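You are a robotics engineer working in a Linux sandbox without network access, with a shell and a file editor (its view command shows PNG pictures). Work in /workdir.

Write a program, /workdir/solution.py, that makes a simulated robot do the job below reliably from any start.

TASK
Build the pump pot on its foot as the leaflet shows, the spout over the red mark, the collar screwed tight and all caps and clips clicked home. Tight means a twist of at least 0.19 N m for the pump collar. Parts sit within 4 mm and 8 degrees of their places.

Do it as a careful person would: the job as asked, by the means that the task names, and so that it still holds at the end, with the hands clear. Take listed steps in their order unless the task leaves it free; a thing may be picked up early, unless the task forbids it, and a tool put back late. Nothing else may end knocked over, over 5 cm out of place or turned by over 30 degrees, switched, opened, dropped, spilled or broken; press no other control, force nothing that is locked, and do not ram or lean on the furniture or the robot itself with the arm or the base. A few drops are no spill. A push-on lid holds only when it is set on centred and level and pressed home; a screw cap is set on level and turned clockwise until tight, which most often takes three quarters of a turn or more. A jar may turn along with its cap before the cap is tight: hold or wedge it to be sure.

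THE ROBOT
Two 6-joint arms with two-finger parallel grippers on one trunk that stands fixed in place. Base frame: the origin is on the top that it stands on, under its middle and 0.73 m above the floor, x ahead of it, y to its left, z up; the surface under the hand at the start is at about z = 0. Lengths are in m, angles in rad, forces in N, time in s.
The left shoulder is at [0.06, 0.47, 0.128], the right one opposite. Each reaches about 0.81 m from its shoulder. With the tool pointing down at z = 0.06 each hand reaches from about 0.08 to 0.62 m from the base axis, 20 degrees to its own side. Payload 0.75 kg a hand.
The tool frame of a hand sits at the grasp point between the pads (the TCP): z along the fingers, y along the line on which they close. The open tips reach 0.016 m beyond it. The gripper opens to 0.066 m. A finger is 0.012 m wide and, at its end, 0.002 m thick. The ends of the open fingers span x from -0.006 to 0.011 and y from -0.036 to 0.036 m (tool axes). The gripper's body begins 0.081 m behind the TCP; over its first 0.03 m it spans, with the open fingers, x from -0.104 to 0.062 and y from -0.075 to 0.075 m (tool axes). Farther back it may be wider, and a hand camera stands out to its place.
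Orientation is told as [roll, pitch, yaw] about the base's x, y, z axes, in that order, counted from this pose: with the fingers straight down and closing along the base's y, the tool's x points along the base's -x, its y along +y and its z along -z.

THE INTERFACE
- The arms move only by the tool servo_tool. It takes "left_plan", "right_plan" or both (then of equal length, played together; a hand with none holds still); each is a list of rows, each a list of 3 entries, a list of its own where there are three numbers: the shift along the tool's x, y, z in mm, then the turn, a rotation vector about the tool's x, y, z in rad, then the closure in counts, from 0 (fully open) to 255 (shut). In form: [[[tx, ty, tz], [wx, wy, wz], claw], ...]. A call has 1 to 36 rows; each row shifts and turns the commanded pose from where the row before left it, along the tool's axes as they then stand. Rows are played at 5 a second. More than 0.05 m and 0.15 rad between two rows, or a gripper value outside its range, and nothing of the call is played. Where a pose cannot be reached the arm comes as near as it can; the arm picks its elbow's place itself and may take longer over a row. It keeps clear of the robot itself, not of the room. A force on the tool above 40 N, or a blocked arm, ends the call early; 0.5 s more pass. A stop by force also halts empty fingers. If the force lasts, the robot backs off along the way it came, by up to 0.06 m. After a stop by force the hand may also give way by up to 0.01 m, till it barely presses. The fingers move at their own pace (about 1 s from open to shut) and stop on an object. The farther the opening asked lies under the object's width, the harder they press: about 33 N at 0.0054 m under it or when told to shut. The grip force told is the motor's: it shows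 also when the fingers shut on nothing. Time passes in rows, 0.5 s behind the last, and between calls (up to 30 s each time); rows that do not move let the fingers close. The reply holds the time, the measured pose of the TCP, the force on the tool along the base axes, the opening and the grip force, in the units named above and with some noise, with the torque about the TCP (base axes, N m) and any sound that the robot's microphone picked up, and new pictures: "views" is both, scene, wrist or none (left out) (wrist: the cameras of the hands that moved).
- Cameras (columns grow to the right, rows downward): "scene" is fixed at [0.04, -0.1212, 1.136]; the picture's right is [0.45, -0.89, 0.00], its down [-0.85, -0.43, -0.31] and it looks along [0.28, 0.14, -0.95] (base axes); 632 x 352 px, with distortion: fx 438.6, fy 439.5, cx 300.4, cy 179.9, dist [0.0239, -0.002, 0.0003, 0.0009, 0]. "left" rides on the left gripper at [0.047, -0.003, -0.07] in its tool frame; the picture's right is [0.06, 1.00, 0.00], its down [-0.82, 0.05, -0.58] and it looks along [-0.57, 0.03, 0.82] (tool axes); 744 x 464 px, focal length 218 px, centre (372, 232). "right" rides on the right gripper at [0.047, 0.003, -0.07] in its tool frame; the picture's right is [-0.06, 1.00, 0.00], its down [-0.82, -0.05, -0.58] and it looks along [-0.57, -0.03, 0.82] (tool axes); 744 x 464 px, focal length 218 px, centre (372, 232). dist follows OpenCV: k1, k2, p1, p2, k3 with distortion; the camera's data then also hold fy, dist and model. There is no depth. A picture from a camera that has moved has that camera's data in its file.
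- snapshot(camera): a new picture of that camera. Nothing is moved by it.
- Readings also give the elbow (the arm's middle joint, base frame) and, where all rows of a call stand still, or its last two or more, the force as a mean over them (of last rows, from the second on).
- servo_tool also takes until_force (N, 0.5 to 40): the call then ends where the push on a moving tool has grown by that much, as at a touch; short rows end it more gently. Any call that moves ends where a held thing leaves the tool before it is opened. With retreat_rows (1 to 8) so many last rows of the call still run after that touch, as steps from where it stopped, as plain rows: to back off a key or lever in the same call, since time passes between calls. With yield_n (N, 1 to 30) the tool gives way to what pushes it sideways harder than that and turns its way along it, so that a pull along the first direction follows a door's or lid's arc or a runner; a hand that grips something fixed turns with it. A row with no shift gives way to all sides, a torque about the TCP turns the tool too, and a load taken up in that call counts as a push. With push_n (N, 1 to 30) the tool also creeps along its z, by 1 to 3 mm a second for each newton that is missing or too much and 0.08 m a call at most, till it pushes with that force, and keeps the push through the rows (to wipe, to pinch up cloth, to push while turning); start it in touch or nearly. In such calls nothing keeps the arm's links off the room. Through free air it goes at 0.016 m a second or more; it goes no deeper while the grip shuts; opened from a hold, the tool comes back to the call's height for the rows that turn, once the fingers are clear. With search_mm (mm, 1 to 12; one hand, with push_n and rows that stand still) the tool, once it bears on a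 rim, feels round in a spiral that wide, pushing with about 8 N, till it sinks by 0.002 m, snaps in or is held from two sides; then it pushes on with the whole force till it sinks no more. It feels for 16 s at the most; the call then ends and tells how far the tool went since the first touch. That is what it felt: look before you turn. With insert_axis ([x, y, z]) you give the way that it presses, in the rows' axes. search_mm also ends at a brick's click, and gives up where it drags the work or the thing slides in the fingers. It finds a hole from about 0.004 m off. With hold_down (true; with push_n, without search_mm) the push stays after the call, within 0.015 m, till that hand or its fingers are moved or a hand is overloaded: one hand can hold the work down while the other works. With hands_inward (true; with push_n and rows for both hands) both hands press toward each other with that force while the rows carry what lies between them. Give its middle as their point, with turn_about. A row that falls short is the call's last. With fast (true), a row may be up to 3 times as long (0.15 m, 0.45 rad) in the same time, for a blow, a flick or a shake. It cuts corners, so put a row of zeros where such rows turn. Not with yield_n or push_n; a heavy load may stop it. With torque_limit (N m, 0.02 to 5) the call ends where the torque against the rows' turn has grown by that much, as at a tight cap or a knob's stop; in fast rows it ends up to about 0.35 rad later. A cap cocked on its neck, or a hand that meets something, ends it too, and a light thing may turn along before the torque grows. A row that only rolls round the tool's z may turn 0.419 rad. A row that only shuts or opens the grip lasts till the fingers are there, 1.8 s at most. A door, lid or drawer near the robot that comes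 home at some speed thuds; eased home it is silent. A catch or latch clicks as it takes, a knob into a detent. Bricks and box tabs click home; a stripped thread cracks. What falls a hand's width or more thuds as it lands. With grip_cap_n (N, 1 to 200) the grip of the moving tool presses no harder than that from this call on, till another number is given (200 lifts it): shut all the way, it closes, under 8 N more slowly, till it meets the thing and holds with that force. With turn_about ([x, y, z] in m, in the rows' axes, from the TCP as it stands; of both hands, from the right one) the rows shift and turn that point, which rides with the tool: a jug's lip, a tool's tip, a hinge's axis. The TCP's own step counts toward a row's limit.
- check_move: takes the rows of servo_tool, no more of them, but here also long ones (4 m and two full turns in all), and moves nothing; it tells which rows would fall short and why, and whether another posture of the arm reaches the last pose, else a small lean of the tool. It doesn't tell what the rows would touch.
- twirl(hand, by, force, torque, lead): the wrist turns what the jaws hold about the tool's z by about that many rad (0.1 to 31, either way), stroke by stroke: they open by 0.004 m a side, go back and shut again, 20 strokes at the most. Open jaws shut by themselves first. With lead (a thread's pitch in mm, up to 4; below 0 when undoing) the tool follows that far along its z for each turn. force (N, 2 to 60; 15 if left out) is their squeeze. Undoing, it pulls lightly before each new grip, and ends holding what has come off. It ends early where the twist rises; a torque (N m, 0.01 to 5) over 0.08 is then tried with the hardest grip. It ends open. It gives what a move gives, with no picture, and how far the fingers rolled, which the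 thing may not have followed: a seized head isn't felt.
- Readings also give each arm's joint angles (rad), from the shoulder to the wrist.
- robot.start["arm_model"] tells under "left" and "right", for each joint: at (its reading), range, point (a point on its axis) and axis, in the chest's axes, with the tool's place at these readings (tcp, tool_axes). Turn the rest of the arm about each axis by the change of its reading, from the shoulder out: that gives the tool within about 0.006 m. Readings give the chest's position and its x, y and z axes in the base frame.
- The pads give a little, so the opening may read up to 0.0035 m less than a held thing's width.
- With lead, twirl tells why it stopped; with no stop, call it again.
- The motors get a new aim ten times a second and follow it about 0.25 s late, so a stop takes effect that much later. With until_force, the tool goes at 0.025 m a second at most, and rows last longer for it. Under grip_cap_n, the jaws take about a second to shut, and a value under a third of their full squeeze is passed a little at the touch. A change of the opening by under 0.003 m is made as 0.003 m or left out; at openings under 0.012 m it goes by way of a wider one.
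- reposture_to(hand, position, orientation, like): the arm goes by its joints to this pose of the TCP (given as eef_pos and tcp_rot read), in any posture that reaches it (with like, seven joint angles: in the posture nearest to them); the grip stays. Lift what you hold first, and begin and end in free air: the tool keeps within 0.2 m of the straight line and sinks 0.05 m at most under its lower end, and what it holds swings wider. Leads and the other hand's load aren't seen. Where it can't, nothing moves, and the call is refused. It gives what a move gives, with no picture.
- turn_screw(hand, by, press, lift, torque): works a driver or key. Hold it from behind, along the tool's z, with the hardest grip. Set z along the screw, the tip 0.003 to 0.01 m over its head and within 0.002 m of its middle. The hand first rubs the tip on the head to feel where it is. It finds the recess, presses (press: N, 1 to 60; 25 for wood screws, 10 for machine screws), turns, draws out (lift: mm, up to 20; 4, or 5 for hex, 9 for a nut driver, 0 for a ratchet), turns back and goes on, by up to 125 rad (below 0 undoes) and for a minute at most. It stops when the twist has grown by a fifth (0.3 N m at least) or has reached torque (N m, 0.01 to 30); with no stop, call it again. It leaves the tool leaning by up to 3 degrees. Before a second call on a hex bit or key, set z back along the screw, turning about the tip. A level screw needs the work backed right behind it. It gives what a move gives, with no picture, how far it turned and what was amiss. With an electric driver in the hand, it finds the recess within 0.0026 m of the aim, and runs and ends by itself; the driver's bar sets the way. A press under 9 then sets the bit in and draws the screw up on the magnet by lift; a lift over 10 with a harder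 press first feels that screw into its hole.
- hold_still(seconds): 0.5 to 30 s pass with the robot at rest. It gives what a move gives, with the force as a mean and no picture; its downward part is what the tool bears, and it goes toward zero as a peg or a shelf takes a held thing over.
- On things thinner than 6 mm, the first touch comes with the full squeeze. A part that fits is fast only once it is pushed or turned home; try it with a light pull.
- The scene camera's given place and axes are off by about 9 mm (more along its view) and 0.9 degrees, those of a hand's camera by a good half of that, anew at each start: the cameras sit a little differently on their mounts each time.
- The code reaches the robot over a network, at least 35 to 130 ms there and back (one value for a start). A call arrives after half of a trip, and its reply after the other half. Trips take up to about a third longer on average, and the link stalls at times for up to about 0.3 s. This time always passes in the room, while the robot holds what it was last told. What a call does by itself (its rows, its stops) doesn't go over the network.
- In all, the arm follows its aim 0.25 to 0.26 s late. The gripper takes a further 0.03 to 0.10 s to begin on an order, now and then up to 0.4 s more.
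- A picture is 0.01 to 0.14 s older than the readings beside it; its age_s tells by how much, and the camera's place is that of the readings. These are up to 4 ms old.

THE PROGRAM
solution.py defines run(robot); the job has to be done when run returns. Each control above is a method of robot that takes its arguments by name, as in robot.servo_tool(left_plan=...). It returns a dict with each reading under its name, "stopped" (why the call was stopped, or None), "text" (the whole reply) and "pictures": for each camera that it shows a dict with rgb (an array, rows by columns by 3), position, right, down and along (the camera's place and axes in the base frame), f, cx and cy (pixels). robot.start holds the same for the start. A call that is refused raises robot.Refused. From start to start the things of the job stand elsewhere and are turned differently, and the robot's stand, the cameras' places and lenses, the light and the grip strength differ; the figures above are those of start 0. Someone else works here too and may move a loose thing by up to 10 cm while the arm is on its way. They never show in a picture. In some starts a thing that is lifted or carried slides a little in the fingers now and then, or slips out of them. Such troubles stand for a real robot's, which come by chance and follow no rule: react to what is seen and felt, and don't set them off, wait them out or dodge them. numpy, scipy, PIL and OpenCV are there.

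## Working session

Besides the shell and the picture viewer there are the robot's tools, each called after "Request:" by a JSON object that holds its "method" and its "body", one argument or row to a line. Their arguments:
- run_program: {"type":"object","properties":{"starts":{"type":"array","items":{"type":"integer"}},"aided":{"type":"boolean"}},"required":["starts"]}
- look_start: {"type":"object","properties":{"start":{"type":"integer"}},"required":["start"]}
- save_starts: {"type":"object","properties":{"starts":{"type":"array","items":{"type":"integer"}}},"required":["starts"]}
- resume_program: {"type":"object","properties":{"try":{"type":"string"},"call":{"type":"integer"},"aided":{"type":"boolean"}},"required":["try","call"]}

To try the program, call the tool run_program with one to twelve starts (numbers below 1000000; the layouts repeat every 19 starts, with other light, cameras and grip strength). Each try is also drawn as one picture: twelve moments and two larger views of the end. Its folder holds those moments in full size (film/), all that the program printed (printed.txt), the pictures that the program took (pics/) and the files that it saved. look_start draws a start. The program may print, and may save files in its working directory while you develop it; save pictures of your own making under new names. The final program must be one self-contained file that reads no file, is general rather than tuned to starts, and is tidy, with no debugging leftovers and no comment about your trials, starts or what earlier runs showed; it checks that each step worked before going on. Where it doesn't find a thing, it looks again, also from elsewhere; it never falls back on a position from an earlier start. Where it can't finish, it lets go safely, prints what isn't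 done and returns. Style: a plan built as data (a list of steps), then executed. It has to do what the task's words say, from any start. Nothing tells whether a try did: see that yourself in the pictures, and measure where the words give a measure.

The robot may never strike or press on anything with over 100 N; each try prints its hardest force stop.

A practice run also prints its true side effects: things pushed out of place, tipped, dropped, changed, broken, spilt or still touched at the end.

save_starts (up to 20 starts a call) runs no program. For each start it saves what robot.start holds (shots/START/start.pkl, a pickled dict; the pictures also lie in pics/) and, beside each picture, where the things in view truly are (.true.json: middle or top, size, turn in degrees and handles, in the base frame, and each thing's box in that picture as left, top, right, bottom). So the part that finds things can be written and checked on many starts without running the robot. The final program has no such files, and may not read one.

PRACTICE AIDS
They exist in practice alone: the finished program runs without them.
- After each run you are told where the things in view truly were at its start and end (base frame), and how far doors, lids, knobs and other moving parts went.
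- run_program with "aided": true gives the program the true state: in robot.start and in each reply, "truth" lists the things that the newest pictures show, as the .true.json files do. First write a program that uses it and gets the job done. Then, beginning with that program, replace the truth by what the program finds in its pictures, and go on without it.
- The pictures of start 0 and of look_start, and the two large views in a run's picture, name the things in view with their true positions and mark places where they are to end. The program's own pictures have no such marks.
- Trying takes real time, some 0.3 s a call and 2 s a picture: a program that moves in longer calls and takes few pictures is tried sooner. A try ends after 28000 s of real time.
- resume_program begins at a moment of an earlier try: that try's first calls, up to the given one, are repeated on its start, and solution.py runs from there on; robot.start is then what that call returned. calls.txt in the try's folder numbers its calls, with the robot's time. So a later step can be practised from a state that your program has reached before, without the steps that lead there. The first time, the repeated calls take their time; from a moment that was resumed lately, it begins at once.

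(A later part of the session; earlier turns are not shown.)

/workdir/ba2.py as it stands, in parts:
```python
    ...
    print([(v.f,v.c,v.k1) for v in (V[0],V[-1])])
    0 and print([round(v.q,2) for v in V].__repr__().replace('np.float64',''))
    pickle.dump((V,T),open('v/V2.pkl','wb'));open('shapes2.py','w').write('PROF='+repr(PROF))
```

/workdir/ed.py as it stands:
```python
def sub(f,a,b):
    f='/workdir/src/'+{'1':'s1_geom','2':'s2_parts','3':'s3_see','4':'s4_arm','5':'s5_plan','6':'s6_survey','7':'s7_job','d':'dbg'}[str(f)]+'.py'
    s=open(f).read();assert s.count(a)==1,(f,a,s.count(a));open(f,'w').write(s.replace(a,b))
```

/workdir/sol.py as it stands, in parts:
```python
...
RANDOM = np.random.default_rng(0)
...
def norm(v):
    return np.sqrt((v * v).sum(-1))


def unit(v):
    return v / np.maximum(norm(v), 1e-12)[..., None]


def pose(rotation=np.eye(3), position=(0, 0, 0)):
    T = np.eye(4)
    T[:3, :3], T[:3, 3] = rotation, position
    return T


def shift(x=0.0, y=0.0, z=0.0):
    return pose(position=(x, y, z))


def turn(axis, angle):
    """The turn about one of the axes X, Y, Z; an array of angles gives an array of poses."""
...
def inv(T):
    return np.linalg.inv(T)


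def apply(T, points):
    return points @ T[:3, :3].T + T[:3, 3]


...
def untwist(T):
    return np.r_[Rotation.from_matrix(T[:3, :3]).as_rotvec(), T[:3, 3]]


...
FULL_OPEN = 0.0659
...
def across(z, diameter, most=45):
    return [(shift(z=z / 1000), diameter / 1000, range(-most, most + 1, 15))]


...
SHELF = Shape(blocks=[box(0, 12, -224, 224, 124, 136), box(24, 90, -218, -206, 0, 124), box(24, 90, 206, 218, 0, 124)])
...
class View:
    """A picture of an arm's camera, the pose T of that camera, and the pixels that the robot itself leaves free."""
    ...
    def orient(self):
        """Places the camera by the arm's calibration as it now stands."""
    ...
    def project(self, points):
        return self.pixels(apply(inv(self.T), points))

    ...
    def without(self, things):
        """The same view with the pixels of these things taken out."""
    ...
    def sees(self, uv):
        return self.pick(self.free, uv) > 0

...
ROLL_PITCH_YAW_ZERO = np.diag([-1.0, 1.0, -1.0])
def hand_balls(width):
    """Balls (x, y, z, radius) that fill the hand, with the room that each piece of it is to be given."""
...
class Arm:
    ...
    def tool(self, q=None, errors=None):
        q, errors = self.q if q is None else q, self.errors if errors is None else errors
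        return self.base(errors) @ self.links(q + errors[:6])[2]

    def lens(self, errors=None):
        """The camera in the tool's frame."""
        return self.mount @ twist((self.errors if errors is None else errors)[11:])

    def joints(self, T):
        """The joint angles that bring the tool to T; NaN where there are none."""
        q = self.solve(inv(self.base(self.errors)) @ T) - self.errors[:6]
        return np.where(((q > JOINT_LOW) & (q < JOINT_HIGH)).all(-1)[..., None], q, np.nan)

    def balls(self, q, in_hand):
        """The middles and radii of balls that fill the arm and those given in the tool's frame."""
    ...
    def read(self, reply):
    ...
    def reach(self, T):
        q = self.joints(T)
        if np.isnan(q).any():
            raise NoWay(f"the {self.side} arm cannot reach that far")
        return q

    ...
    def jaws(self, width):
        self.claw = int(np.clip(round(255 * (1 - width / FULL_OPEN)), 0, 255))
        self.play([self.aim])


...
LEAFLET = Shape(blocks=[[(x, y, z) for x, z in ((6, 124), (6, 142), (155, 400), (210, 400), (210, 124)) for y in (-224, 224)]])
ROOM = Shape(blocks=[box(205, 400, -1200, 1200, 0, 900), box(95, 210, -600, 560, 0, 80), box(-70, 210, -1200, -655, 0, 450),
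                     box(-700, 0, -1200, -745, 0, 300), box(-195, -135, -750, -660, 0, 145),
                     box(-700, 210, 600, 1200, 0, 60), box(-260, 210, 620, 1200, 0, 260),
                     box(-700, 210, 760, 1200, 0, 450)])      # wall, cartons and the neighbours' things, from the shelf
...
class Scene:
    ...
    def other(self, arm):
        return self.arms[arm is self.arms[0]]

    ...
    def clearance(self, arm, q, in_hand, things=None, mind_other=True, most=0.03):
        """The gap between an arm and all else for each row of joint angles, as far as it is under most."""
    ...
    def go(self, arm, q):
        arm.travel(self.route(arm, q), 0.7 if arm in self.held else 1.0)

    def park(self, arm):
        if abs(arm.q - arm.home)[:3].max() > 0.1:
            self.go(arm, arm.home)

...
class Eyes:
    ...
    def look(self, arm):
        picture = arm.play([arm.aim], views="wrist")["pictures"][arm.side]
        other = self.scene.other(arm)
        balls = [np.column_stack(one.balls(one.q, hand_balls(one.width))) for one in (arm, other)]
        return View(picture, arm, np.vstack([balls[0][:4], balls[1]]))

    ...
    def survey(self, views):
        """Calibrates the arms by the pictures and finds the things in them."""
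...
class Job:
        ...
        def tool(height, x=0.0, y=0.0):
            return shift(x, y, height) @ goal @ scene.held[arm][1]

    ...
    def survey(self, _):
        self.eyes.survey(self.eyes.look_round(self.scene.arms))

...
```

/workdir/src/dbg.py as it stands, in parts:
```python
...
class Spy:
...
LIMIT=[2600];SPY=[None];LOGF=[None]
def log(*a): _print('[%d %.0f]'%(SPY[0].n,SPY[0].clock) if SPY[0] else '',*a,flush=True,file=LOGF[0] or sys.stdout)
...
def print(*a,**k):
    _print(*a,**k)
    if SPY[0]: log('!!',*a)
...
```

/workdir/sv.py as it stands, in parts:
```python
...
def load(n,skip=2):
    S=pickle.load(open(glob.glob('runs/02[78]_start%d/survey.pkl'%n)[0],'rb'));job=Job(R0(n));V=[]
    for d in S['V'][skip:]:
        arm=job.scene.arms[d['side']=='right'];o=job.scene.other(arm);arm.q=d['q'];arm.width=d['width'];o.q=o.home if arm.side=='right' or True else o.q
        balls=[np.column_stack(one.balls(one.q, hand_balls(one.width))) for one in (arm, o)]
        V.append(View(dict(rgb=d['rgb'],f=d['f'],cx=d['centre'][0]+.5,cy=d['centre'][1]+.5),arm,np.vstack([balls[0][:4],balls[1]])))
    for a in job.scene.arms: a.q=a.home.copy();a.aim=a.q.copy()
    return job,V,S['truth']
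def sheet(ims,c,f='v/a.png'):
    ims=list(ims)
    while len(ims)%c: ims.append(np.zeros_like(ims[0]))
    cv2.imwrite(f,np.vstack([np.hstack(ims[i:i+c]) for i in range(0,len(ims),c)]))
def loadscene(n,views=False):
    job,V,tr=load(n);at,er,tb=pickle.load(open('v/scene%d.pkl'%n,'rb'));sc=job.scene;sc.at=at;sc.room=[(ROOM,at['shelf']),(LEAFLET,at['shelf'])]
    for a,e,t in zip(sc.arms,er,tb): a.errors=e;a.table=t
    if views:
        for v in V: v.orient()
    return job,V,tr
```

View /workdir/v/a.png

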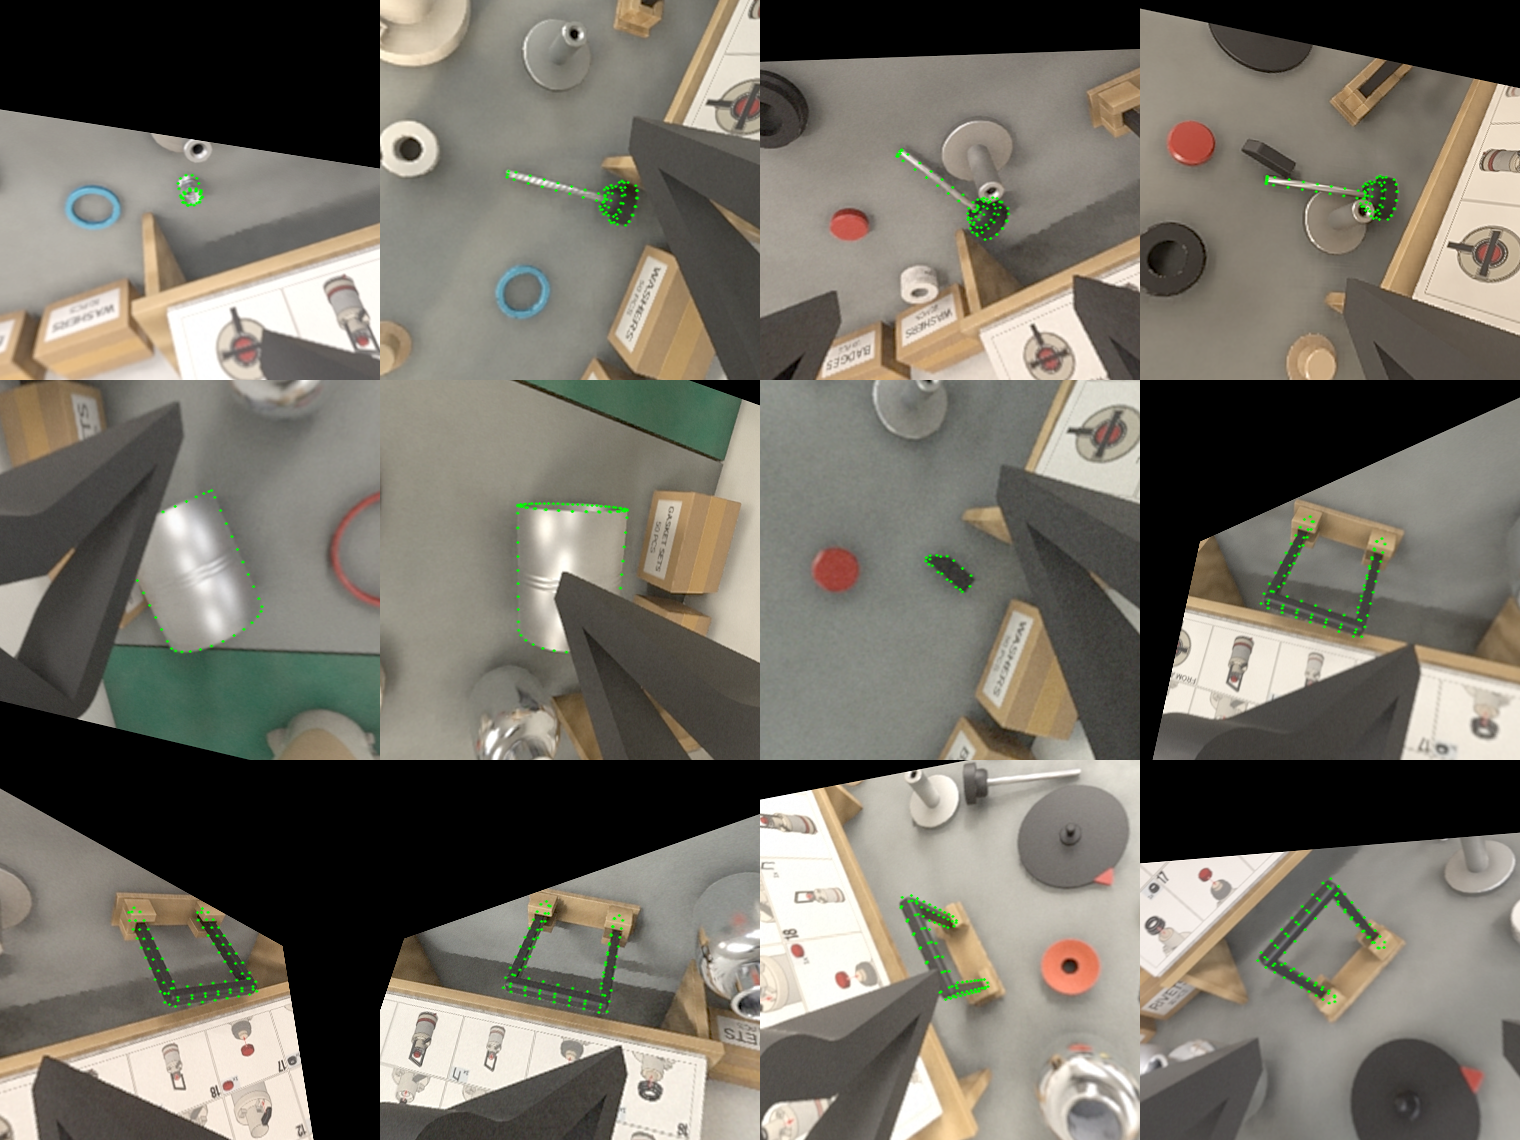

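```bash
cd /workdir && cat > t4.py <<'EOF'
from sv import *
ims=[]
def wire(im,v,sh,T,c,k=1):
    for a,b,_,_ in sh.lines:
        P=apply(T,np.linspace(a,b,60));ok=apply(inv(v.T),P)[:,2]>.03
        for w in v.project(P[ok])*k: cv2.circle(im,tuple((np.clip(w,-99,2999)*16).astype(int).tolist()),8,c,-1,cv2.LINE_AA,4)
job,V,tr=loadscene(5,True);T=job.scene.at['shelf'];print(T)
P=apply(T,np.array([[0,y,z] for y in np.linspace(-.25,.25,9) for z in (0,.13,.25)]))
o=np.argsort([-v.sees(v.project(P)).mean() for v in V])
for k in o[:4]:
    v=V[k];im=np.ascontiguousarray(v.rgb[...,::-1]);wire(im,v,SHELF,T,(0,255,0));print(k,v.T[:3,3]*1e3);ims.append(im)
sheet(ims,2)
EOF
python t4.py; python - <<'EOF'
import json,glob
for n in (1,5):
  for f in glob.glob(f'/workdir/shots/{n}/pics/*.true.json'):
    d=json.load(open(f))
    for t in (d if isinstance(d,list) else d.get('things',d)):
        if isinstance(t,dict) and not any(k in t['name'] for k in 'foot liner jacket band seal shoulder spout bellows spring plate collar cap ring pan handle tube'.split()): print(n,t)
EOF
```

```text
[[ 1.  -0.   0.   0.5]
 [ 0.   1.  -0.   0.1]
 [-0.   0.   1.  -0. ]
 [ 0.   0.   0.   1. ]]
0 [420.  204.9 364.5]
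3 [279.3 124.4 270.7]
1 [412.7 321.6 365.4]
8 [354.1 526.4 329.7]
```

View /workdir/v/a.png

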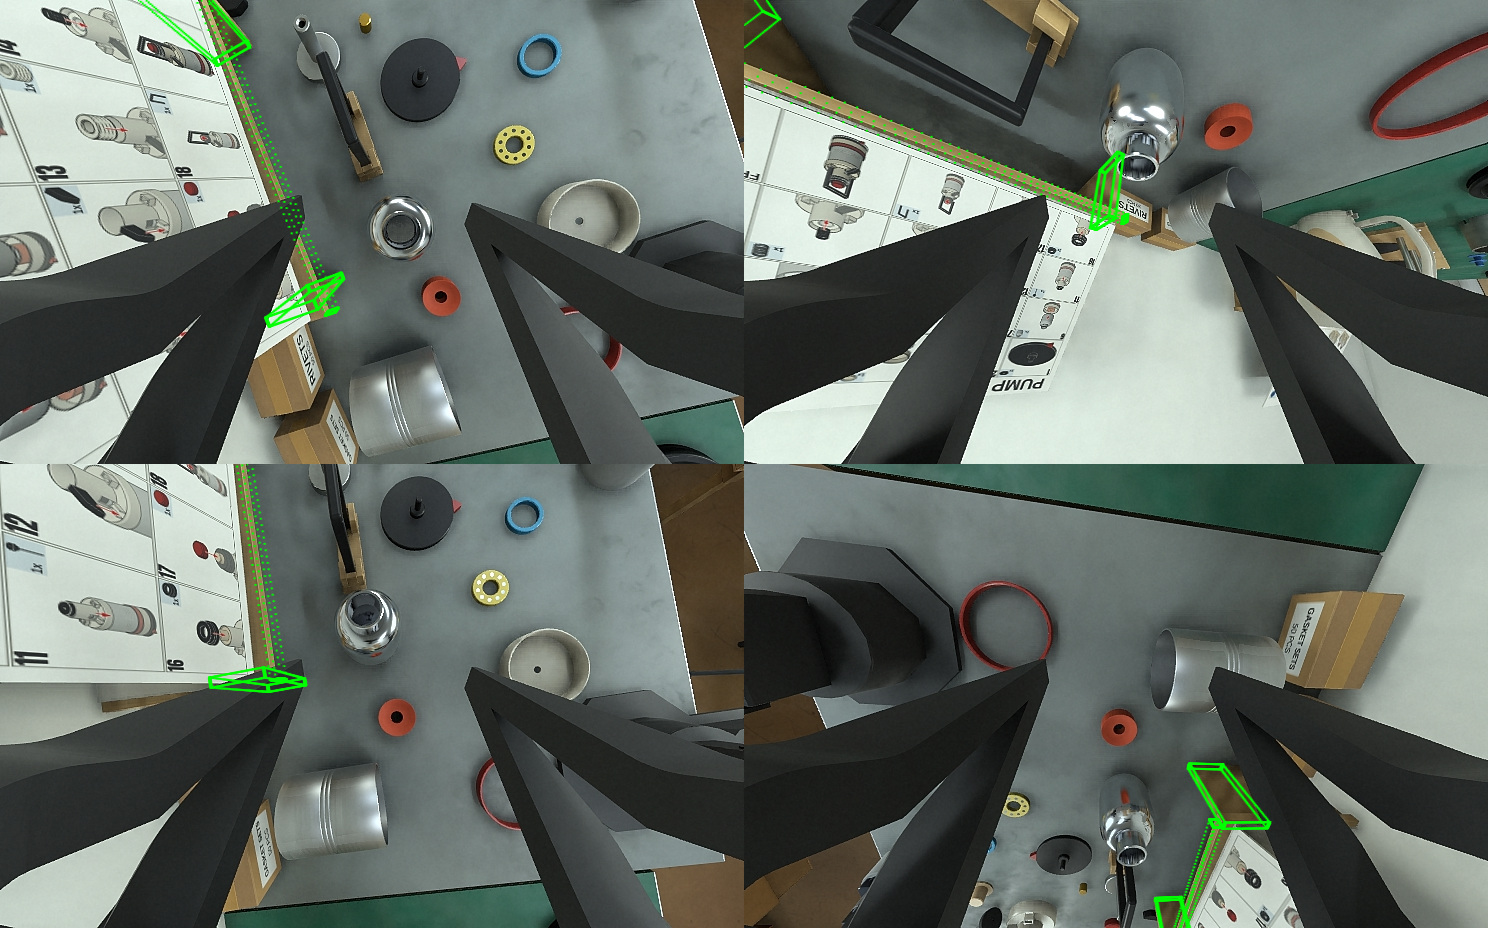

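```bash
cd /workdir && cat > t4.py <<'EOF'
from sv import *
from scipy.optimize import minimize
ims=[]
for n in (5,6,8,2):
    job,V,tr=loadscene(n,True);T=job.scene.at['shelf'];V=[v.without(v.own) for v in V]
    yy,ss=np.meshgrid(np.arange(.26,-.26,-.001),np.arange(.32,-.03,-.001))
    def warp(x0,th,sl=np.s_[:,:]):
        P=apply(T,np.dstack([x0+ss[sl]*np.sin(th),yy[sl],.136+ss[sl]*np.cos(th)]));out=[]
        for v in V:
            m=v.project(P).astype('f');nrm=T[:3,:3]@[-np.cos(th),0,np.sin(th)]
            ok=v.sees(m)&(apply(inv(v.T),P)[...,2]>.03)&(unit(v.T[:3,3]-P)@nrm>.3)
            if ok.mean()>.1: out.append((cv2.remap(v.rgb,m[...,0],m[...,1],cv2.INTER_LINEAR),ok))
        return out
    def cost(p,b):
        W=warp(p[0]/1e3,np.radians(p[1]),np.s_[60:300:2,60:-60:2]);G=[]
        for im,ok in W:
            g=np.log(im[...,1]+20.).astype('f');G.append(((cv2.GaussianBlur(g,(0,0),b)-cv2.GaussianBlur(g,(0,0),3*b))*cv2.erode(ok.astype('uint8'),np.ones((9,9),'uint8'))))
        S=sum(G);return -((S*S).sum()/sum((g*g).sum() for g in G))
    p=[20,30]
    for b in (3,1): p=minimize(cost,p,args=(b,),method='Nelder-Mead',options=dict(xatol=.2,fatol=1e-3,initial_simplex=[p,[p[0]+3*b,p[1]],[p[0],p[1]+b]])).x
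    print(n,p,cost(p,1),T[:3,3]*1e3,np.degrees(untwist(T)[:3]))
    W=warp(p[0]/1e3,np.radians(p[1]));ims.append((sum(im*ok[...,None].astype('f') for im,ok in W)/(sum(ok*1. for im,ok in W)+1e-3)[...,None]).astype('uint8')[...,::-1])
sheet(ims,2)
EOF
python t4.py
```

```text
5 [ 7.1 42.4] -1.6263947 [524.5  58.3  -0. ] [0.3 0.1 0.9]
6 [16.8 30.3] -2.3770015 [526.9  55.6  -0.1] [ 0.1  0.1 -0.2]
8 [15.3 30.7] -2.1304154 [535.1 -36.9  -1.1] [ 0.1 -0.2  0.3]
2 [10.7 31.8] -2.3595169 [481.    9.1  -1.7] [-0.5 -0.1 -0.6]
```

View /workdir/v/a.png

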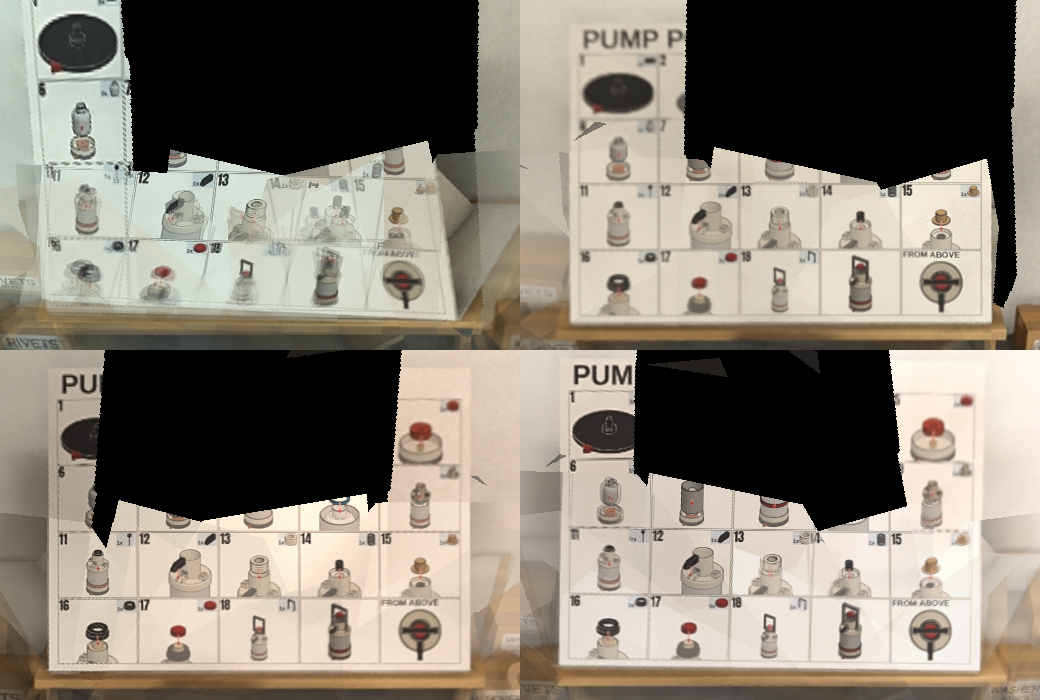

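```bash
cd /workdir && cat > t4.py <<'EOF'
from sv import *
ims=[];C=[]
for n in (0,1,4,9,11,13,15,18):
    job,V,tr=loadscene(n,True);S=pickle.load(open(glob.glob('runs/02[78]_start%d/survey.pkl'%n)[0],'rb'));L,R=job.scene.arms
    qs={L:S['V'][1]['q'],R:S['V'][-1]['q']}
    for k,v in enumerate(V):
        o=job.scene.other(v.arm);q=o.home if v.arm is L else S['V'][11]['q'];T=o.tool(q);P=apply(T,hand_balls(FULL_OPEN)[:14,:3]);v.balls=[];v.orient()
        if v.sees(v.project(P)).mean()>.8 and apply(inv(v.T),P)[:,2].min()>.05: C.append((norm(P.mean(0)-v.T[:3,3]),n,k,v,T))
C.sort(key=lambda c:c[0]);print([c[:3] for c in C[:10]])
EOF
python t4.py; ls runs/026*/ runs/026*/pics | head -40; ls runs/026*/film
```

```text
[]
runs/026_start1/:
calls.txt
ck_16.pkl
ck_S.pkl
film
film.png
fits
log.txt
pics
printed.txt
solution.py

runs/026_start1/pics:
621_left.json
621_left.png
626_right.json
626_right.png
634_left.json
634_left.png
790_left.json
790_left.png
797_right.json
797_right.png
821_right.json
821_right.png
823_right.json
823_right.png
833_right.json
833_right.png
838_left.json
838_left.png
860_left.json
860_left.png
00_819s.png
01_863s.png
02_863s.png
03_909s.png
04_957s.png
05_957s.png
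06_1008s.png
07_1008s.png
08_1065s.png
09_1123s.png
10_1123s.png
11_1171s.png
```

```bash
cd /workdir && cat > t4.py <<'EOF'
from sv import *
import json
ims=[]
for f in ('runs/026_start1/pics/634_left','runs/026_start1/pics/790_left','runs/026_start1/pics/797_right'):
    ims.append(cv2.imread(f+'.png'))
a=cv2.imread('runs/026_start1/film/03_909s.png');print(a.shape);ims.append(cv2.resize(a,(744,464)))
sheet([(255*(i/255.)**.6).astype('uint8') for i in ims],2);print(open('runs/026_start1/pics/790_left.json').read()[:600])
EOF
python t4.py
```

```text
(400, 640, 3)
{"position": [0.2569, 0.1163, 0.3486], "right": [0.5407, 0.8413, 0.0075], "down": [0.5295, -0.3472, 0.774], "along": [0.6537, -0.4145, -0.6331], "f": 217.9, "cx": 372.0, "cy": 232.0, "age_s": 0.035}
```

View /workdir/v/a.png

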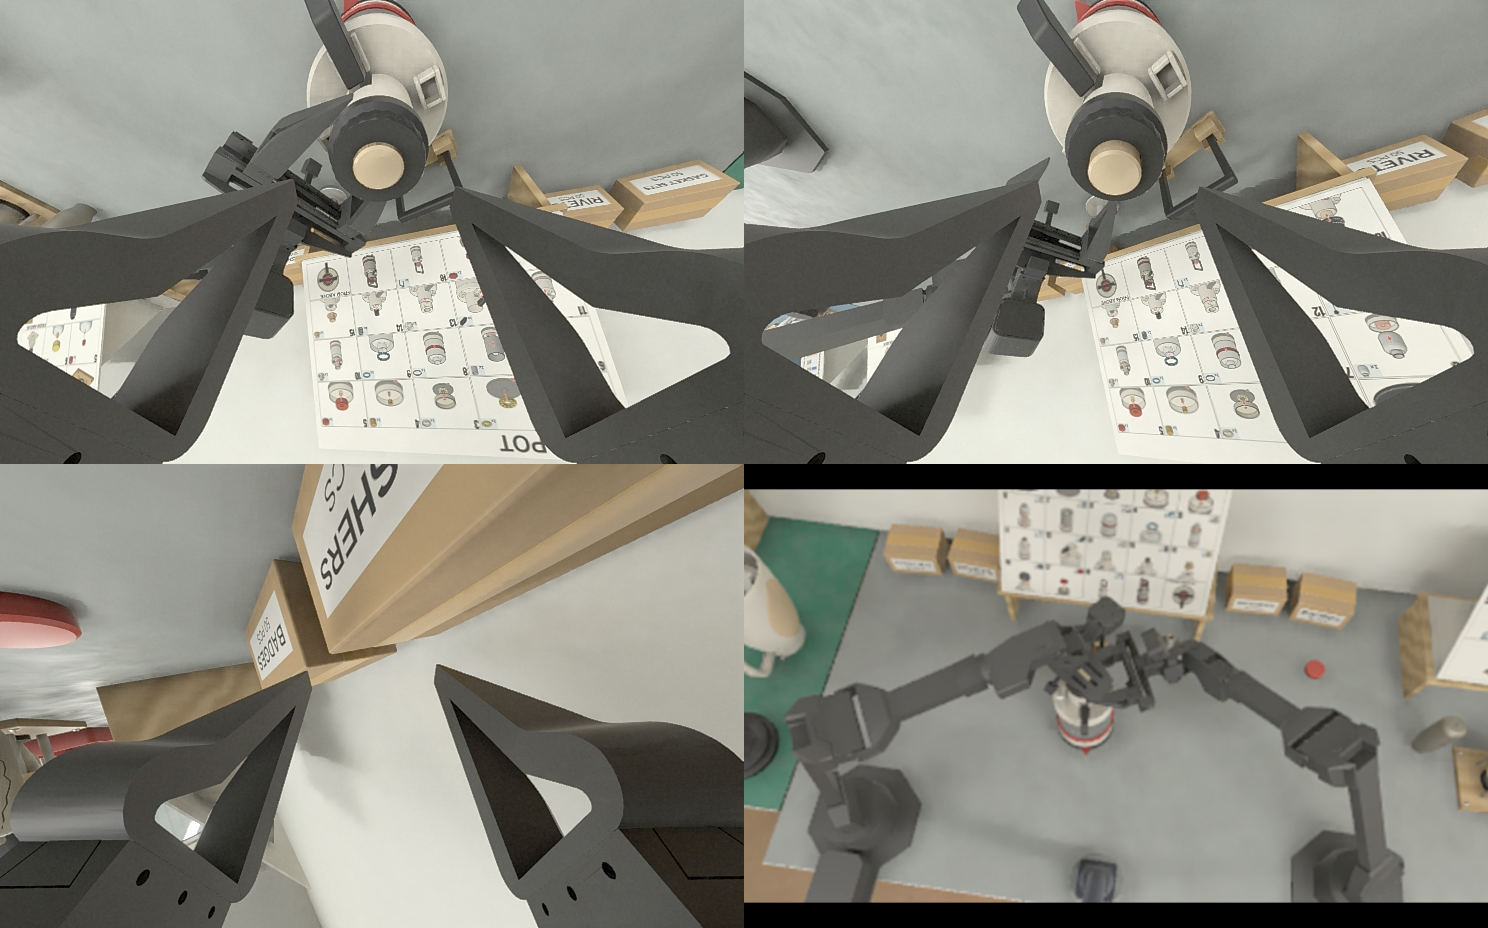

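```bash
cd /workdir && cat > m1.py <<'EOF'
def run(robot):
    LIMIT[0]=150;SPY[0]=Spy(robot);job=Job(SPY[0]);sc=job.scene;L,R=sc.arms
    at,er,tb=pickle.load(open('/workdir/v/scene1.pkl','rb'));sc.at=at;sc.room=[(ROOM,at['shelf']),(LEAFLET,at['shelf'])]
    for a,e,t in zip(sc.arms,er,tb): a.errors=e;a.table=t
    sc.park(L);OUT=[]
    base=shift(.28,-.06,.2)@turn(X,.35)@pose(ROLL_PITCH_YAW_ZERO)
    for spin,ax in ((0,1),(np.pi/2,0),(-np.pi/2,0)):
        T=base@turn(Z,spin);sc.go(R,R.reach(T));T=R.tool();c=apply(T,np.array([-.01,0,-.1]));d=T[:3,ax]*np.sign(T[1,ax])
        best=None
        for k in range(3000):
            eye=c+d*RANDOM.uniform(.2,.27);A=Rotation.random().as_matrix();G=pose(A)@np.eye(4);G[:3,3]=eye-A@L.lens()[:3,3]
            l=apply(inv(G@L.lens()),c);u=l[:2]/l[2]
            if l[2]<0 or abs(u[0])>.3 or not -.7<u[1]<-.45: continue
            q=L.joints(G)
            if np.isnan(q).any() or sc.clearance(L,q[None],sc.load(L))<.029: continue
            if best is None or norm(q-L.q)<norm(best-L.q): best=q
        if best is None: log('none');continue
        sc.go(L,best)
        for w in (FULL_OPEN,.02):
            R.jaws(w);v=job.eyes.look(L);OUT.append((v.rgb,v.T,v.f,v.centre,R.tool(),R.width,ax))
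        R.jaws(FULL_OPEN)
    pickle.dump(OUT,open('OUT.pkl','wb'))
EOF
sed -i 's/range(3000)/range(30000)/' m1.py; ./mk m1.py
```

```text
(no output)
```

Request:
{"method": "run_program", "body": {
  "starts": [1],
  "aided": true
}}

```text
start 1: the program ran to its end; ended at 41 s after 28 calls; force stops 0; side effects: none; picture: runs/029_start1/film.png
truly, at the start (base frame, m): turntable foot middle [0.312, 0.067, 0.016], turned -81.0 degrees; ball ring middle [0.159, 0.042, 0.004], turned 76.0 degrees; bottom pan middle [0.146, 0.313, 0.014], turned 157.0 degrees; liner seat middle [0.18, 0.169, 0.012], turned -67.0 degrees; wide glass liner middle [0.363, 0.23, 0.067], turned 179.0 degrees; trim band middle [0.22, 0.516, 0.008], turned 157.0 degrees; neck seal middle [0.166, -0.097, 0.004], turned -69.0 degrees; riser tube middle [0.48, -0.088, 0.017], turned -19.0 degrees; pump bellows middle [0.413, -0.241, 0.014], turned 139.0 degrees; pump spring middle [0.368, -0.056, 0.014], turned 47.0 degrees; push plate middle [0.32, -0.232, 0.014], turned -126.0 degrees; pivot cap middle [0.287, 0.368, 0.008], turned -79.0 degrees; steel jacket middle [0.409, 0.377, 0.054], turned 125.0 degrees; pot shoulder middle [0.229, -0.375, 0.041], turned 137.0 degrees; pouring spout middle [0.07, -0.072, 0.007], turned 136.0 degrees; pump collar middle [0.253, -0.111, 0.011], turned -91.0 degrees
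truly, at the end (base frame, m): turntable foot middle [0.312, 0.067, 0.016], turned -81.0 degrees; ball ring middle [0.159, 0.042, 0.004], turned 76.0 degrees; bottom pan middle [0.146, 0.313, 0.014], turned 157.0 degrees; liner seat middle [0.18, 0.169, 0.012], turned -67.0 degrees; wide glass liner middle [0.363, 0.23, 0.067], turned 179.0 degrees; trim band middle [0.22, 0.516, 0.008], turned 157.0 degrees; neck seal middle [0.166, -0.097, 0.004], turned -69.0 degrees; riser tube middle [0.48, -0.088, 0.017], turned -19.0 degrees; pump bellows middle [0.413, -0.241, 0.014], turned 139.0 degrees; pump spring middle [0.368, -0.056, 0.014], turned 47.0 degrees; push plate middle [0.32, -0.232, 0.014], turned -126.0 degrees; pivot cap middle [0.287, 0.368, 0.008], turned -79.0 degrees; steel jacket middle [0.409, 0.377, 0.054], turned 125.0 degrees; pot shoulder middle [0.229, -0.375, 0.041], turned 137.0 degrees; pouring spout middle [0.07, -0.072, 0.007], turned 136.0 degrees; pump collar middle [0.253, -0.111, 0.011], turned -91.0 degrees
```

```bash
cd /workdir && cat > t4.py <<'EOF'
from sv import *
O=pickle.load(open('runs/029_start1/OUT.pkl','rb'));ims=[];print(len(O));k=2.0
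for rgb,C,f,c,T,w,ax in O:
    uu,zz=np.meshgrid(np.arange(-125,125,1/k),np.arange(-260,30,1/k));P=np.zeros(uu.shape+(3,));P[...,1-ax]=uu/1e3;P[...,2]=zz/1e3
    l=apply(inv(C)@T,P);m=(l[...,:2]/l[...,2:]*f+c).astype('f');im=np.ascontiguousarray((255*(cv2.remap(rgb,m[...,0],m[...,1],cv2.INTER_CUBIC)[...,::-1]/255.)**.5).astype('uint8'))
    e=apply(inv(T),C[:3,3]);print(e*1e3,w)
    for b in hand_balls(w):
        s=e[ax]/(e[ax]-b[ax]);p=e+(b[:3]-e)*s;cv2.circle(im,(int((p[1-ax]*1e3+125)*k),int((p[2]*1e3+260)*k)),int(b[3]*s*1e3*k),(0,255,0),1,cv2.LINE_AA) if b[3]>.0 else 0
    for g in range(-100,101,50): cv2.line(im,(int((g+125)*k),0),(int((g+125)*k),580),(255,0,255),1)
    for g in range(-250,1,50): cv2.line(im,(0,int((g+260)*k)),(500,int((g+260)*k)),(255,0,255),1)
    ims.append(im)
sheet(ims,3)
EOF
python t4.py
```

```text
6
[ -8.3 267.2 -96.9] 0.0659
[ -8.3 266.7 -96.3] 0.0203
[231.4   0.  -96.8] 0.0659
[230.9  -0.3 -95.7] 0.0195
[-234.     0.3  -98. ] 0.0659
[-234.    -1.   -98.6] 0.0203
```

View /workdir/v/a.png

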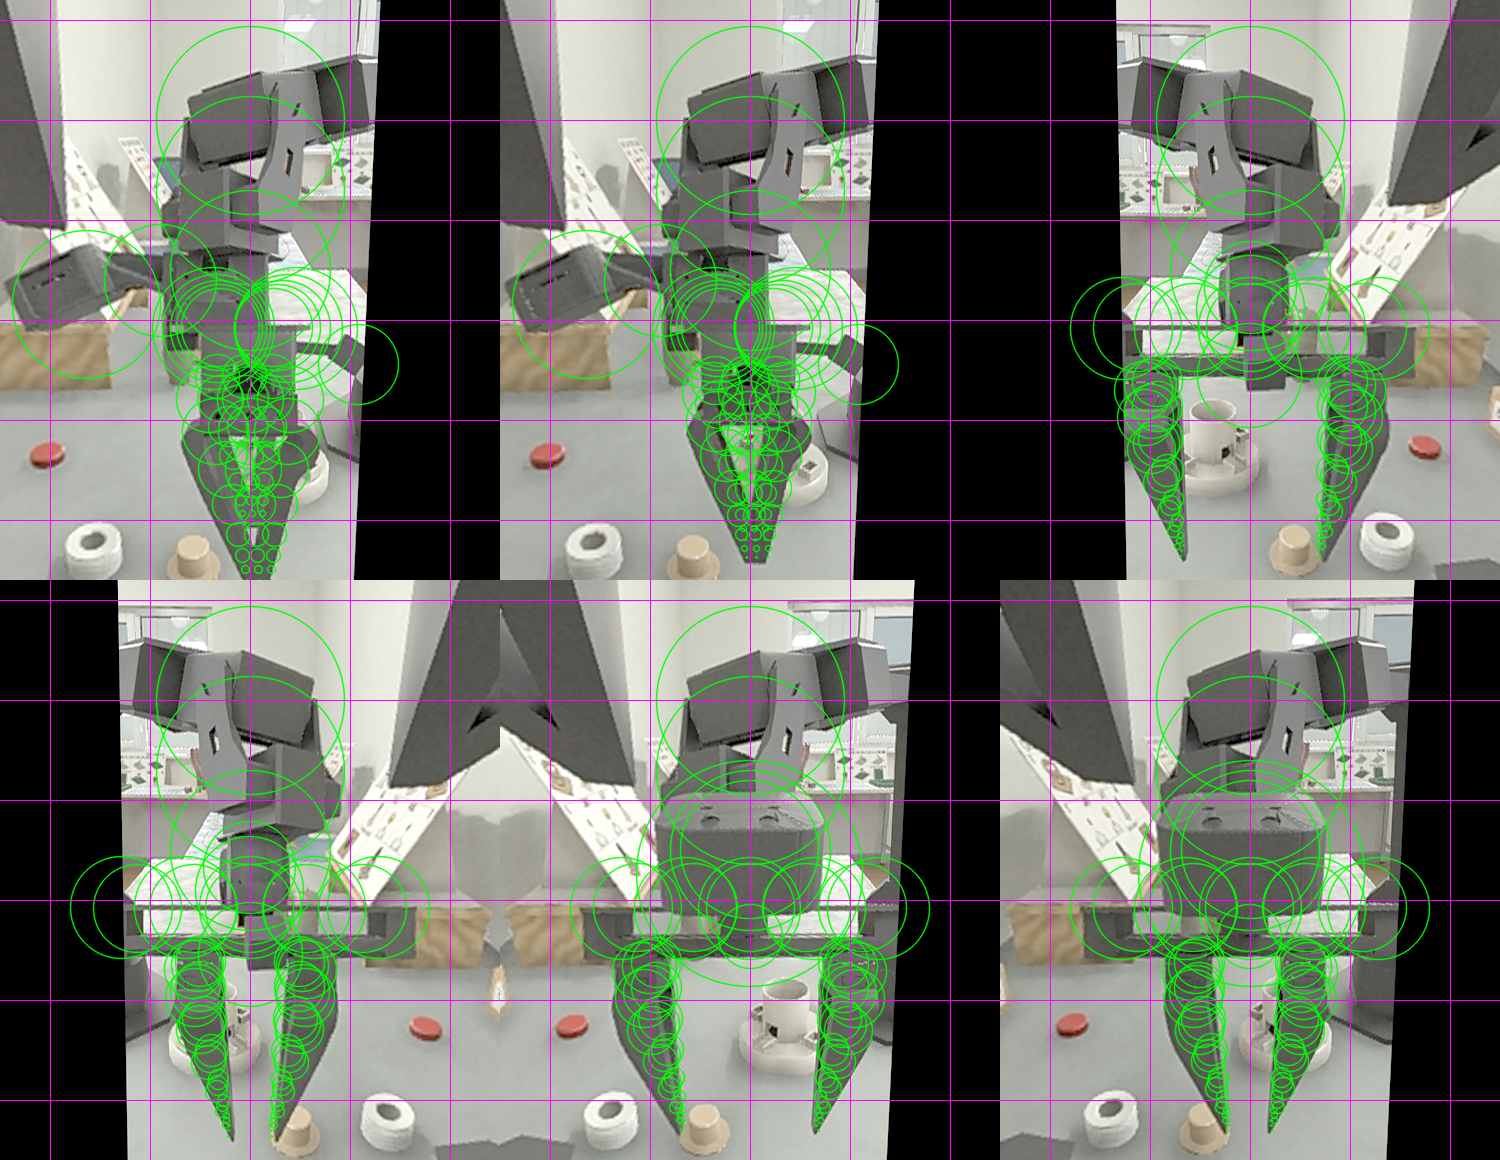

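```bash
cd /workdir && cat > e.py <<'EOF'
from ed import sub
sub(4,'''    balls = [(x, y, -0.096, 0.024) for x in (-0.016, 0.016) for y in np.linspace(-0.06, 0.06, 5)]
    balls += [(0.054, 0, -0.078, 0.02), (-0.082, 0, -0.108, 0.037), (-0.045, 0, -0.12, 0.028),
              (0, 0, -0.125, 0.04), (0, 0, -0.165, 0.047), (0, 0, -0.2, 0.047)]
''','''    balls = [(x, y, z, 0.008) for x in (-0.012, 0.011) for y in np.linspace(-0.071, 0.071, 10) for z in (-0.079, -0.091)]
    balls += [(0.047, 0, -0.079, 0.019), (-0.085, 0, -0.114, 0.035), (-0.05, 0, -0.118, 0.027), (-0.028, 0, -0.086, 0.02),
              (-0.016, 0, -0.116, 0.034), (-0.01, 0, -0.157, 0.046), (0, 0, -0.2, 0.047)]
''')
sub(5,'''((6, 124), (6, 142), (155, 400), (210, 400), (210, 124))''','''((9, 124), (9, 138), (160, 400), (210, 400), (210, 124))''')
sub(6,'''        return View(picture, arm, np.vstack([balls[0][:4], balls[1]]))''','''        return View(picture, arm, np.vstack([balls[0][:4], balls[1]]) + [0, 0, 0, 0.003])''')
sub(2,'''across(127, 46.6, 90), rests''','''across(127, 46.6, 90) + RISER_PINCHES, rests''')
sub(2,'''SPOUT_PINCHES = [(shift(0, y, 0.0145)''','''RISER_PINCHES = [(shift(z=z), 0.008, (-135, -120, -105, -90, -75, -60, -45, 45, 60, 75, 90, 105, 120, 135)) for z in (0.09, 0.055)]
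SPOUT_PINCHES = [(shift(0, y, 0.0145)''')
EOF
python e.py; cat src/s[0-9]*.py src/dbg.py > sol.py; python why.py 2:spring 4:"riser tube" 8:"riser tube" 14:"riser tube" 13:"steel jacket" 14:"steel jacket" 5:spout 6:handle 8:handle 10:handle 12:handle 2>&1 | sed 's/np.float64//g' | grep -v "ik \[0 0 0"
```

```text
2 spring [ 475.1 -145.8   13.4] z [-0.0, -0.0, 1.0] yaw -0.0 shelf [481.    9.1] foot [256.   95.1] -14.0
    left ik [2 8 2] 2 [((-27.5), 'shoulder', -45), ((-33.9), 'shoulder', 45)]
    right ik [124 110 122] 110 [((-3.0), 'riser stand', -45), ((-5.8), 'riser stand', -45), ((-6.8), 'riser stand', 45), ((-7.4), 'shelf', 29), ((-7.7), 'shelf', 29)]
  goal
    left ik [129 105 113] 104 [((4.1), 'spring', 14), ((4.1), 'spring', 14), ((4.1), 'spring', 14), ((4.1), 'spring', 14), ((4.1), 'spring', 14)]
    right ik [25 25 21] 21 [((3.6), 'shoulder', -29), ((3.6), 'shoulder', -29), ((3.6), 'shoulder', -29), ((3.6), 'shoulder', -29), ((2.6), 'shoulder', 29)]
4 riser tube [ 517.5 -197.8   14.9] z [0.97, 0.19, 0.14] yaw 11.0 shelf [526.1  59.4] foot [305.5  56.6] -171.0
    left ik [ 0 15  0] 0 []
    right ik [228 209 260] 206 [((8.7), 'table', 105), ((8.3), 'shelf', 90), ((7.2), 'table', 105), ((7.2), 'table', -105), ((6.5), 'table', -119)]
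  goal
    left ik [489 412 419] 352 [((2.8), 'shoulder', 29), ((2.8), 'shoulder', 29), ((2.8), 'shoulder', 29), ((2.8), 'shoulder', 29), ((2.8), 'shoulder', 29)]
    right ik [358 333 312] 272 [((2.1), 'shoulder', -45), ((2.1), 'shoulder', -45), ((2.1), 'shoulder', -45), ((2.1), 'shoulder', -45), ((2.0), 'shoulder', 45)]
8 riser tube [ 481.  -213.    13.9] z [0.96, 0.24, 0.15] yaw 14.0 shelf [535.1 -36.9] foot [356.5 -20.6] -1.0
    left ik [ 0 16  0] 0 []
    right ik [293 255 320] 253 [((5.8), 'table', 119), ((2.2), 'table', 90), ((1.2), 'table', 105), ((1.2), 'shelf', -105), ((0.5), 'table', -119)]
  goal
    left ik [363 343 318] 287 [((2.1), 'shoulder', -45), ((2.1), 'shoulder', -45), ((2.1), 'shoulder', -45), ((2.1), 'shoulder', -45), ((2.1), 'shoulder', -45)]
    right ik [432 357 368] 301 [((2.1), 'shoulder', -45), ((2.1), 'shoulder', -45), ((2.1), 'shoulder', -45), ((2.1), 'shoulder', -45), ((2.1), 'shoulder', -45)]
14 riser tube [489.1 -60.   14. ] z [0.91, 0.4, 0.14] yaw 24.0 shelf [526.   56.9] foot [329.6  66.6] -84.0
    left ik [111 136 125] 102 [((-12.5), 'handle', 90), ((-12.6), 'handle', 75), ((-21.9), 'shoulder', -135), ((-29.6), 'leaf', 90), ((-29.8), 'shelf', 75)]
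    right ik [152 155 172] 142 [((3.9), 'riser stand', 90), ((2.8), 'riser stand', 105), ((2.0), 'riser stand', -119), ((1.9), 'riser stand', 119), ((-0.5), 'riser stand', -135)]
  goal
    left ik [485 394 420] 344 [((2.8), 'shoulder', 29), ((2.8), 'shoulder', 29), ((2.8), 'shoulder', 29), ((2.8), 'shoulder', 29), ((2.8), 'shoulder', 29)]
    right ik [327 307 279] 247 [((2.1), 'shoulder', -45), ((2.1), 'shoulder', -45), ((2.0), 'shoulder', 45), ((2.0), 'shoulder', 45), ((1.7), 'shoulder', -59)]
13 steel jacket [538.4 420.8  53.6] z [-0.28, 0.96, -0.0] yaw 106.0 shelf [524.2 -36.3] foot [251.3 -60.5] -68.0
    left ik [292 263 310] 260 [((-8.1), 'steel jacket', 59), ((-8.1), 'steel jacket', 59), ((-8.1), 'steel jacket', 59), ((-10.5), 'room', 59), ((-12.8), 'room', 59)]
    left ik [80 67 82] 67 [((-2.4), 'steel jacket', 45), ((-2.4), 'steel jacket', 45), ((-3.6), 'table', 45), ((-3.7), 'steel jacket', 45), ((-3.7), 'steel jacket', 45)]
  goal
    left ik [192 168  86] 80 [((2.2), 'steel jacket', -29), ((2.2), 'steel jacket', -29), ((2.2), 'steel jacket', -29), ((2.2), 'steel jacket', -29), ((2.2), 'steel jacket', -29)]
    right ik [330 290 197] 193 [((3.4), 'glass liner', 0), ((3.4), 'glass liner', 0), ((3.4), 'glass liner', 0), ((3.4), 'glass liner', 0), ((3.4), 'glass liner', 0)]
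14 steel jacket [507.  465.2  53.8] z [0.17, -0.98, -0.0] yaw -80.0 shelf [526.   56.9] foot [329.6  66.6] -84.0
    left ik [138 113 146] 108 [((2.7), 'handle holder', 29), ((0.3), 'shelf', 29), ((-2.4), 'steel jacket', 45), ((-2.4), 'steel jacket', 45), ((-2.4), 'steel jacket', 45)]
    left ik [279 226 273] 222 [((-8.1), 'steel jacket', 59), ((-8.1), 'steel jacket', 59), ((-8.1), 'steel jacket', 59), ((-8.1), 'steel jacket', 59), ((-8.1), 'steel jacket', 59)]
  goal
    left ik [309 260 170] 166 [((3.4), 'glass liner', 0), ((3.4), 'glass liner', 0), ((3.4), 'glass liner', 0), ((3.4), 'glass liner', 0), ((3.4), 'glass liner', 0)]
    right ik [146 119  57] 52 [((1.3), 'steel jacket', 29), ((1.3), 'steel jacket', 29), ((1.3), 'steel jacket', 29), ((-2.0), 'steel jacket', -45), ((-2.0), 'steel jacket', -45)]
5 spout [ 553.4 -209.4    5.7] z [0.28, 0.96, 0.01] yaw -106.0 shelf [524.5  58.3] foot [315.2  24.9] -92.0
    right ik [8 8 8] 8 [((-6.5), 'shelf', 45), ((-11.4), 'leaf', 29), ((-12.8), 'shelf', -45), ((-15.4), 'leaf', -29), ((-26.7), 'leaf', 14)]
  goal
    left ik [46 38 42] 38 [((4.1), 'spout', 45), ((4.1), 'spout', 29), ((4.1), 'spout', 14), ((4.1), 'spout', 0), ((4.1), 'spout', 0)]
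    right ik [40 35 36] 35 [((4.1), 'spout', 45), ((4.1), 'spout', 29), ((4.1), 'spout', 14), ((4.1), 'spout', -14), ((4.1), 'spout', -29)]
6 handle [500.4  51.8  71.2] z [0.01, -0.0, 1.0] yaw 78.0 shelf [526.9  55.6] foot [323.3  56.3] -91.0
    left ik [4 3 3] 3 [((-18.7), 'leaf', -35), ((-26.2), 'leaf', -45), ((-38.4), 'leaf', -59)]
    right ik [2 3 2] 2 [((-2.0), 'leaf', -45), ((-9.7), 'leaf', -59)]
  goal
    left ik [5 5 5] 5 [((4.1), 'handle', -14), ((4.1), 'handle', -25), ((4.1), 'handle', -35), ((4.1), 'handle', -45), ((4.1), 'handle', -59)]
    right ik [3 3 2] 2 [((4.1), 'handle', -45), ((4.1), 'handle', -59)]
8 handle [506.1   9.4  71.6] z [0.0, 0.0, 1.0] yaw -100.0 shelf [535.1 -36.9] foot [356.5 -20.6] -1.0
    left ik [2 2 2] 2 [((-22.6), 'leaf', -45), ((-34.5), 'leaf', -59)]
    right ik [3 3 3] 3 [((3.1), 'leaf', -35), ((-0.7), 'leaf', -45), ((-8.7), 'leaf', -59)]
  goal
    left ik [2 1 1] 1 [((4.1), 'handle', -59)]
    right ik [3 2 2] 2 [((4.1), 'handle', -45), ((4.1), 'handle', -59)]
10 handle [491.4  66.9  71.9] z [0.0, -0.0, 1.0] yaw 86.0 shelf [527.9   4.8] foot [322.    3.3] -89.0
    left ik [5 4 4] 4 [((3.3), 'leaf', -25), ((-1.9), 'leaf', -35), ((-8.0), 'leaf', -45), ((-18.7), 'leaf', -59)]
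    right ik [2 2 1] 1 [((-10.4), 'leaf', -59)]
  goal
    left ik [4 4 4] 4 [((4.1), 'handle', -25), ((4.1), 'handle', -35), ((4.1), 'handle', -45), ((4.1), 'handle', -59)]
    right ik [4 4 4] 4 [((4.1), 'handle', -25), ((4.1), 'handle', -35), ((4.1), 'handle', -45), ((4.1), 'handle', -59)]
12 handle [501.7 133.7  71.4] z [0.0, 0.0, 1.0] yaw 89.0 shelf [523.9  59.9] foot [331.2  72.8] -174.0
    left ik [5 5 5] 5 [((-5.4), 'leaf', -14), ((-9.1), 'leaf', -25), ((-14.0), 'leaf', -35), ((-19.9), 'leaf', -45), ((-30.4), 'leaf', -59)]
    right ik [0 1 0] 0 []
  goal
    left ik [5 4 5] 4 [((4.1), 'handle', -25), ((4.1), 'handle', -35), ((4.1), 'handle', -45), ((4.1), 'handle', -59)]
    right ik [1 1 0] 0 []
```

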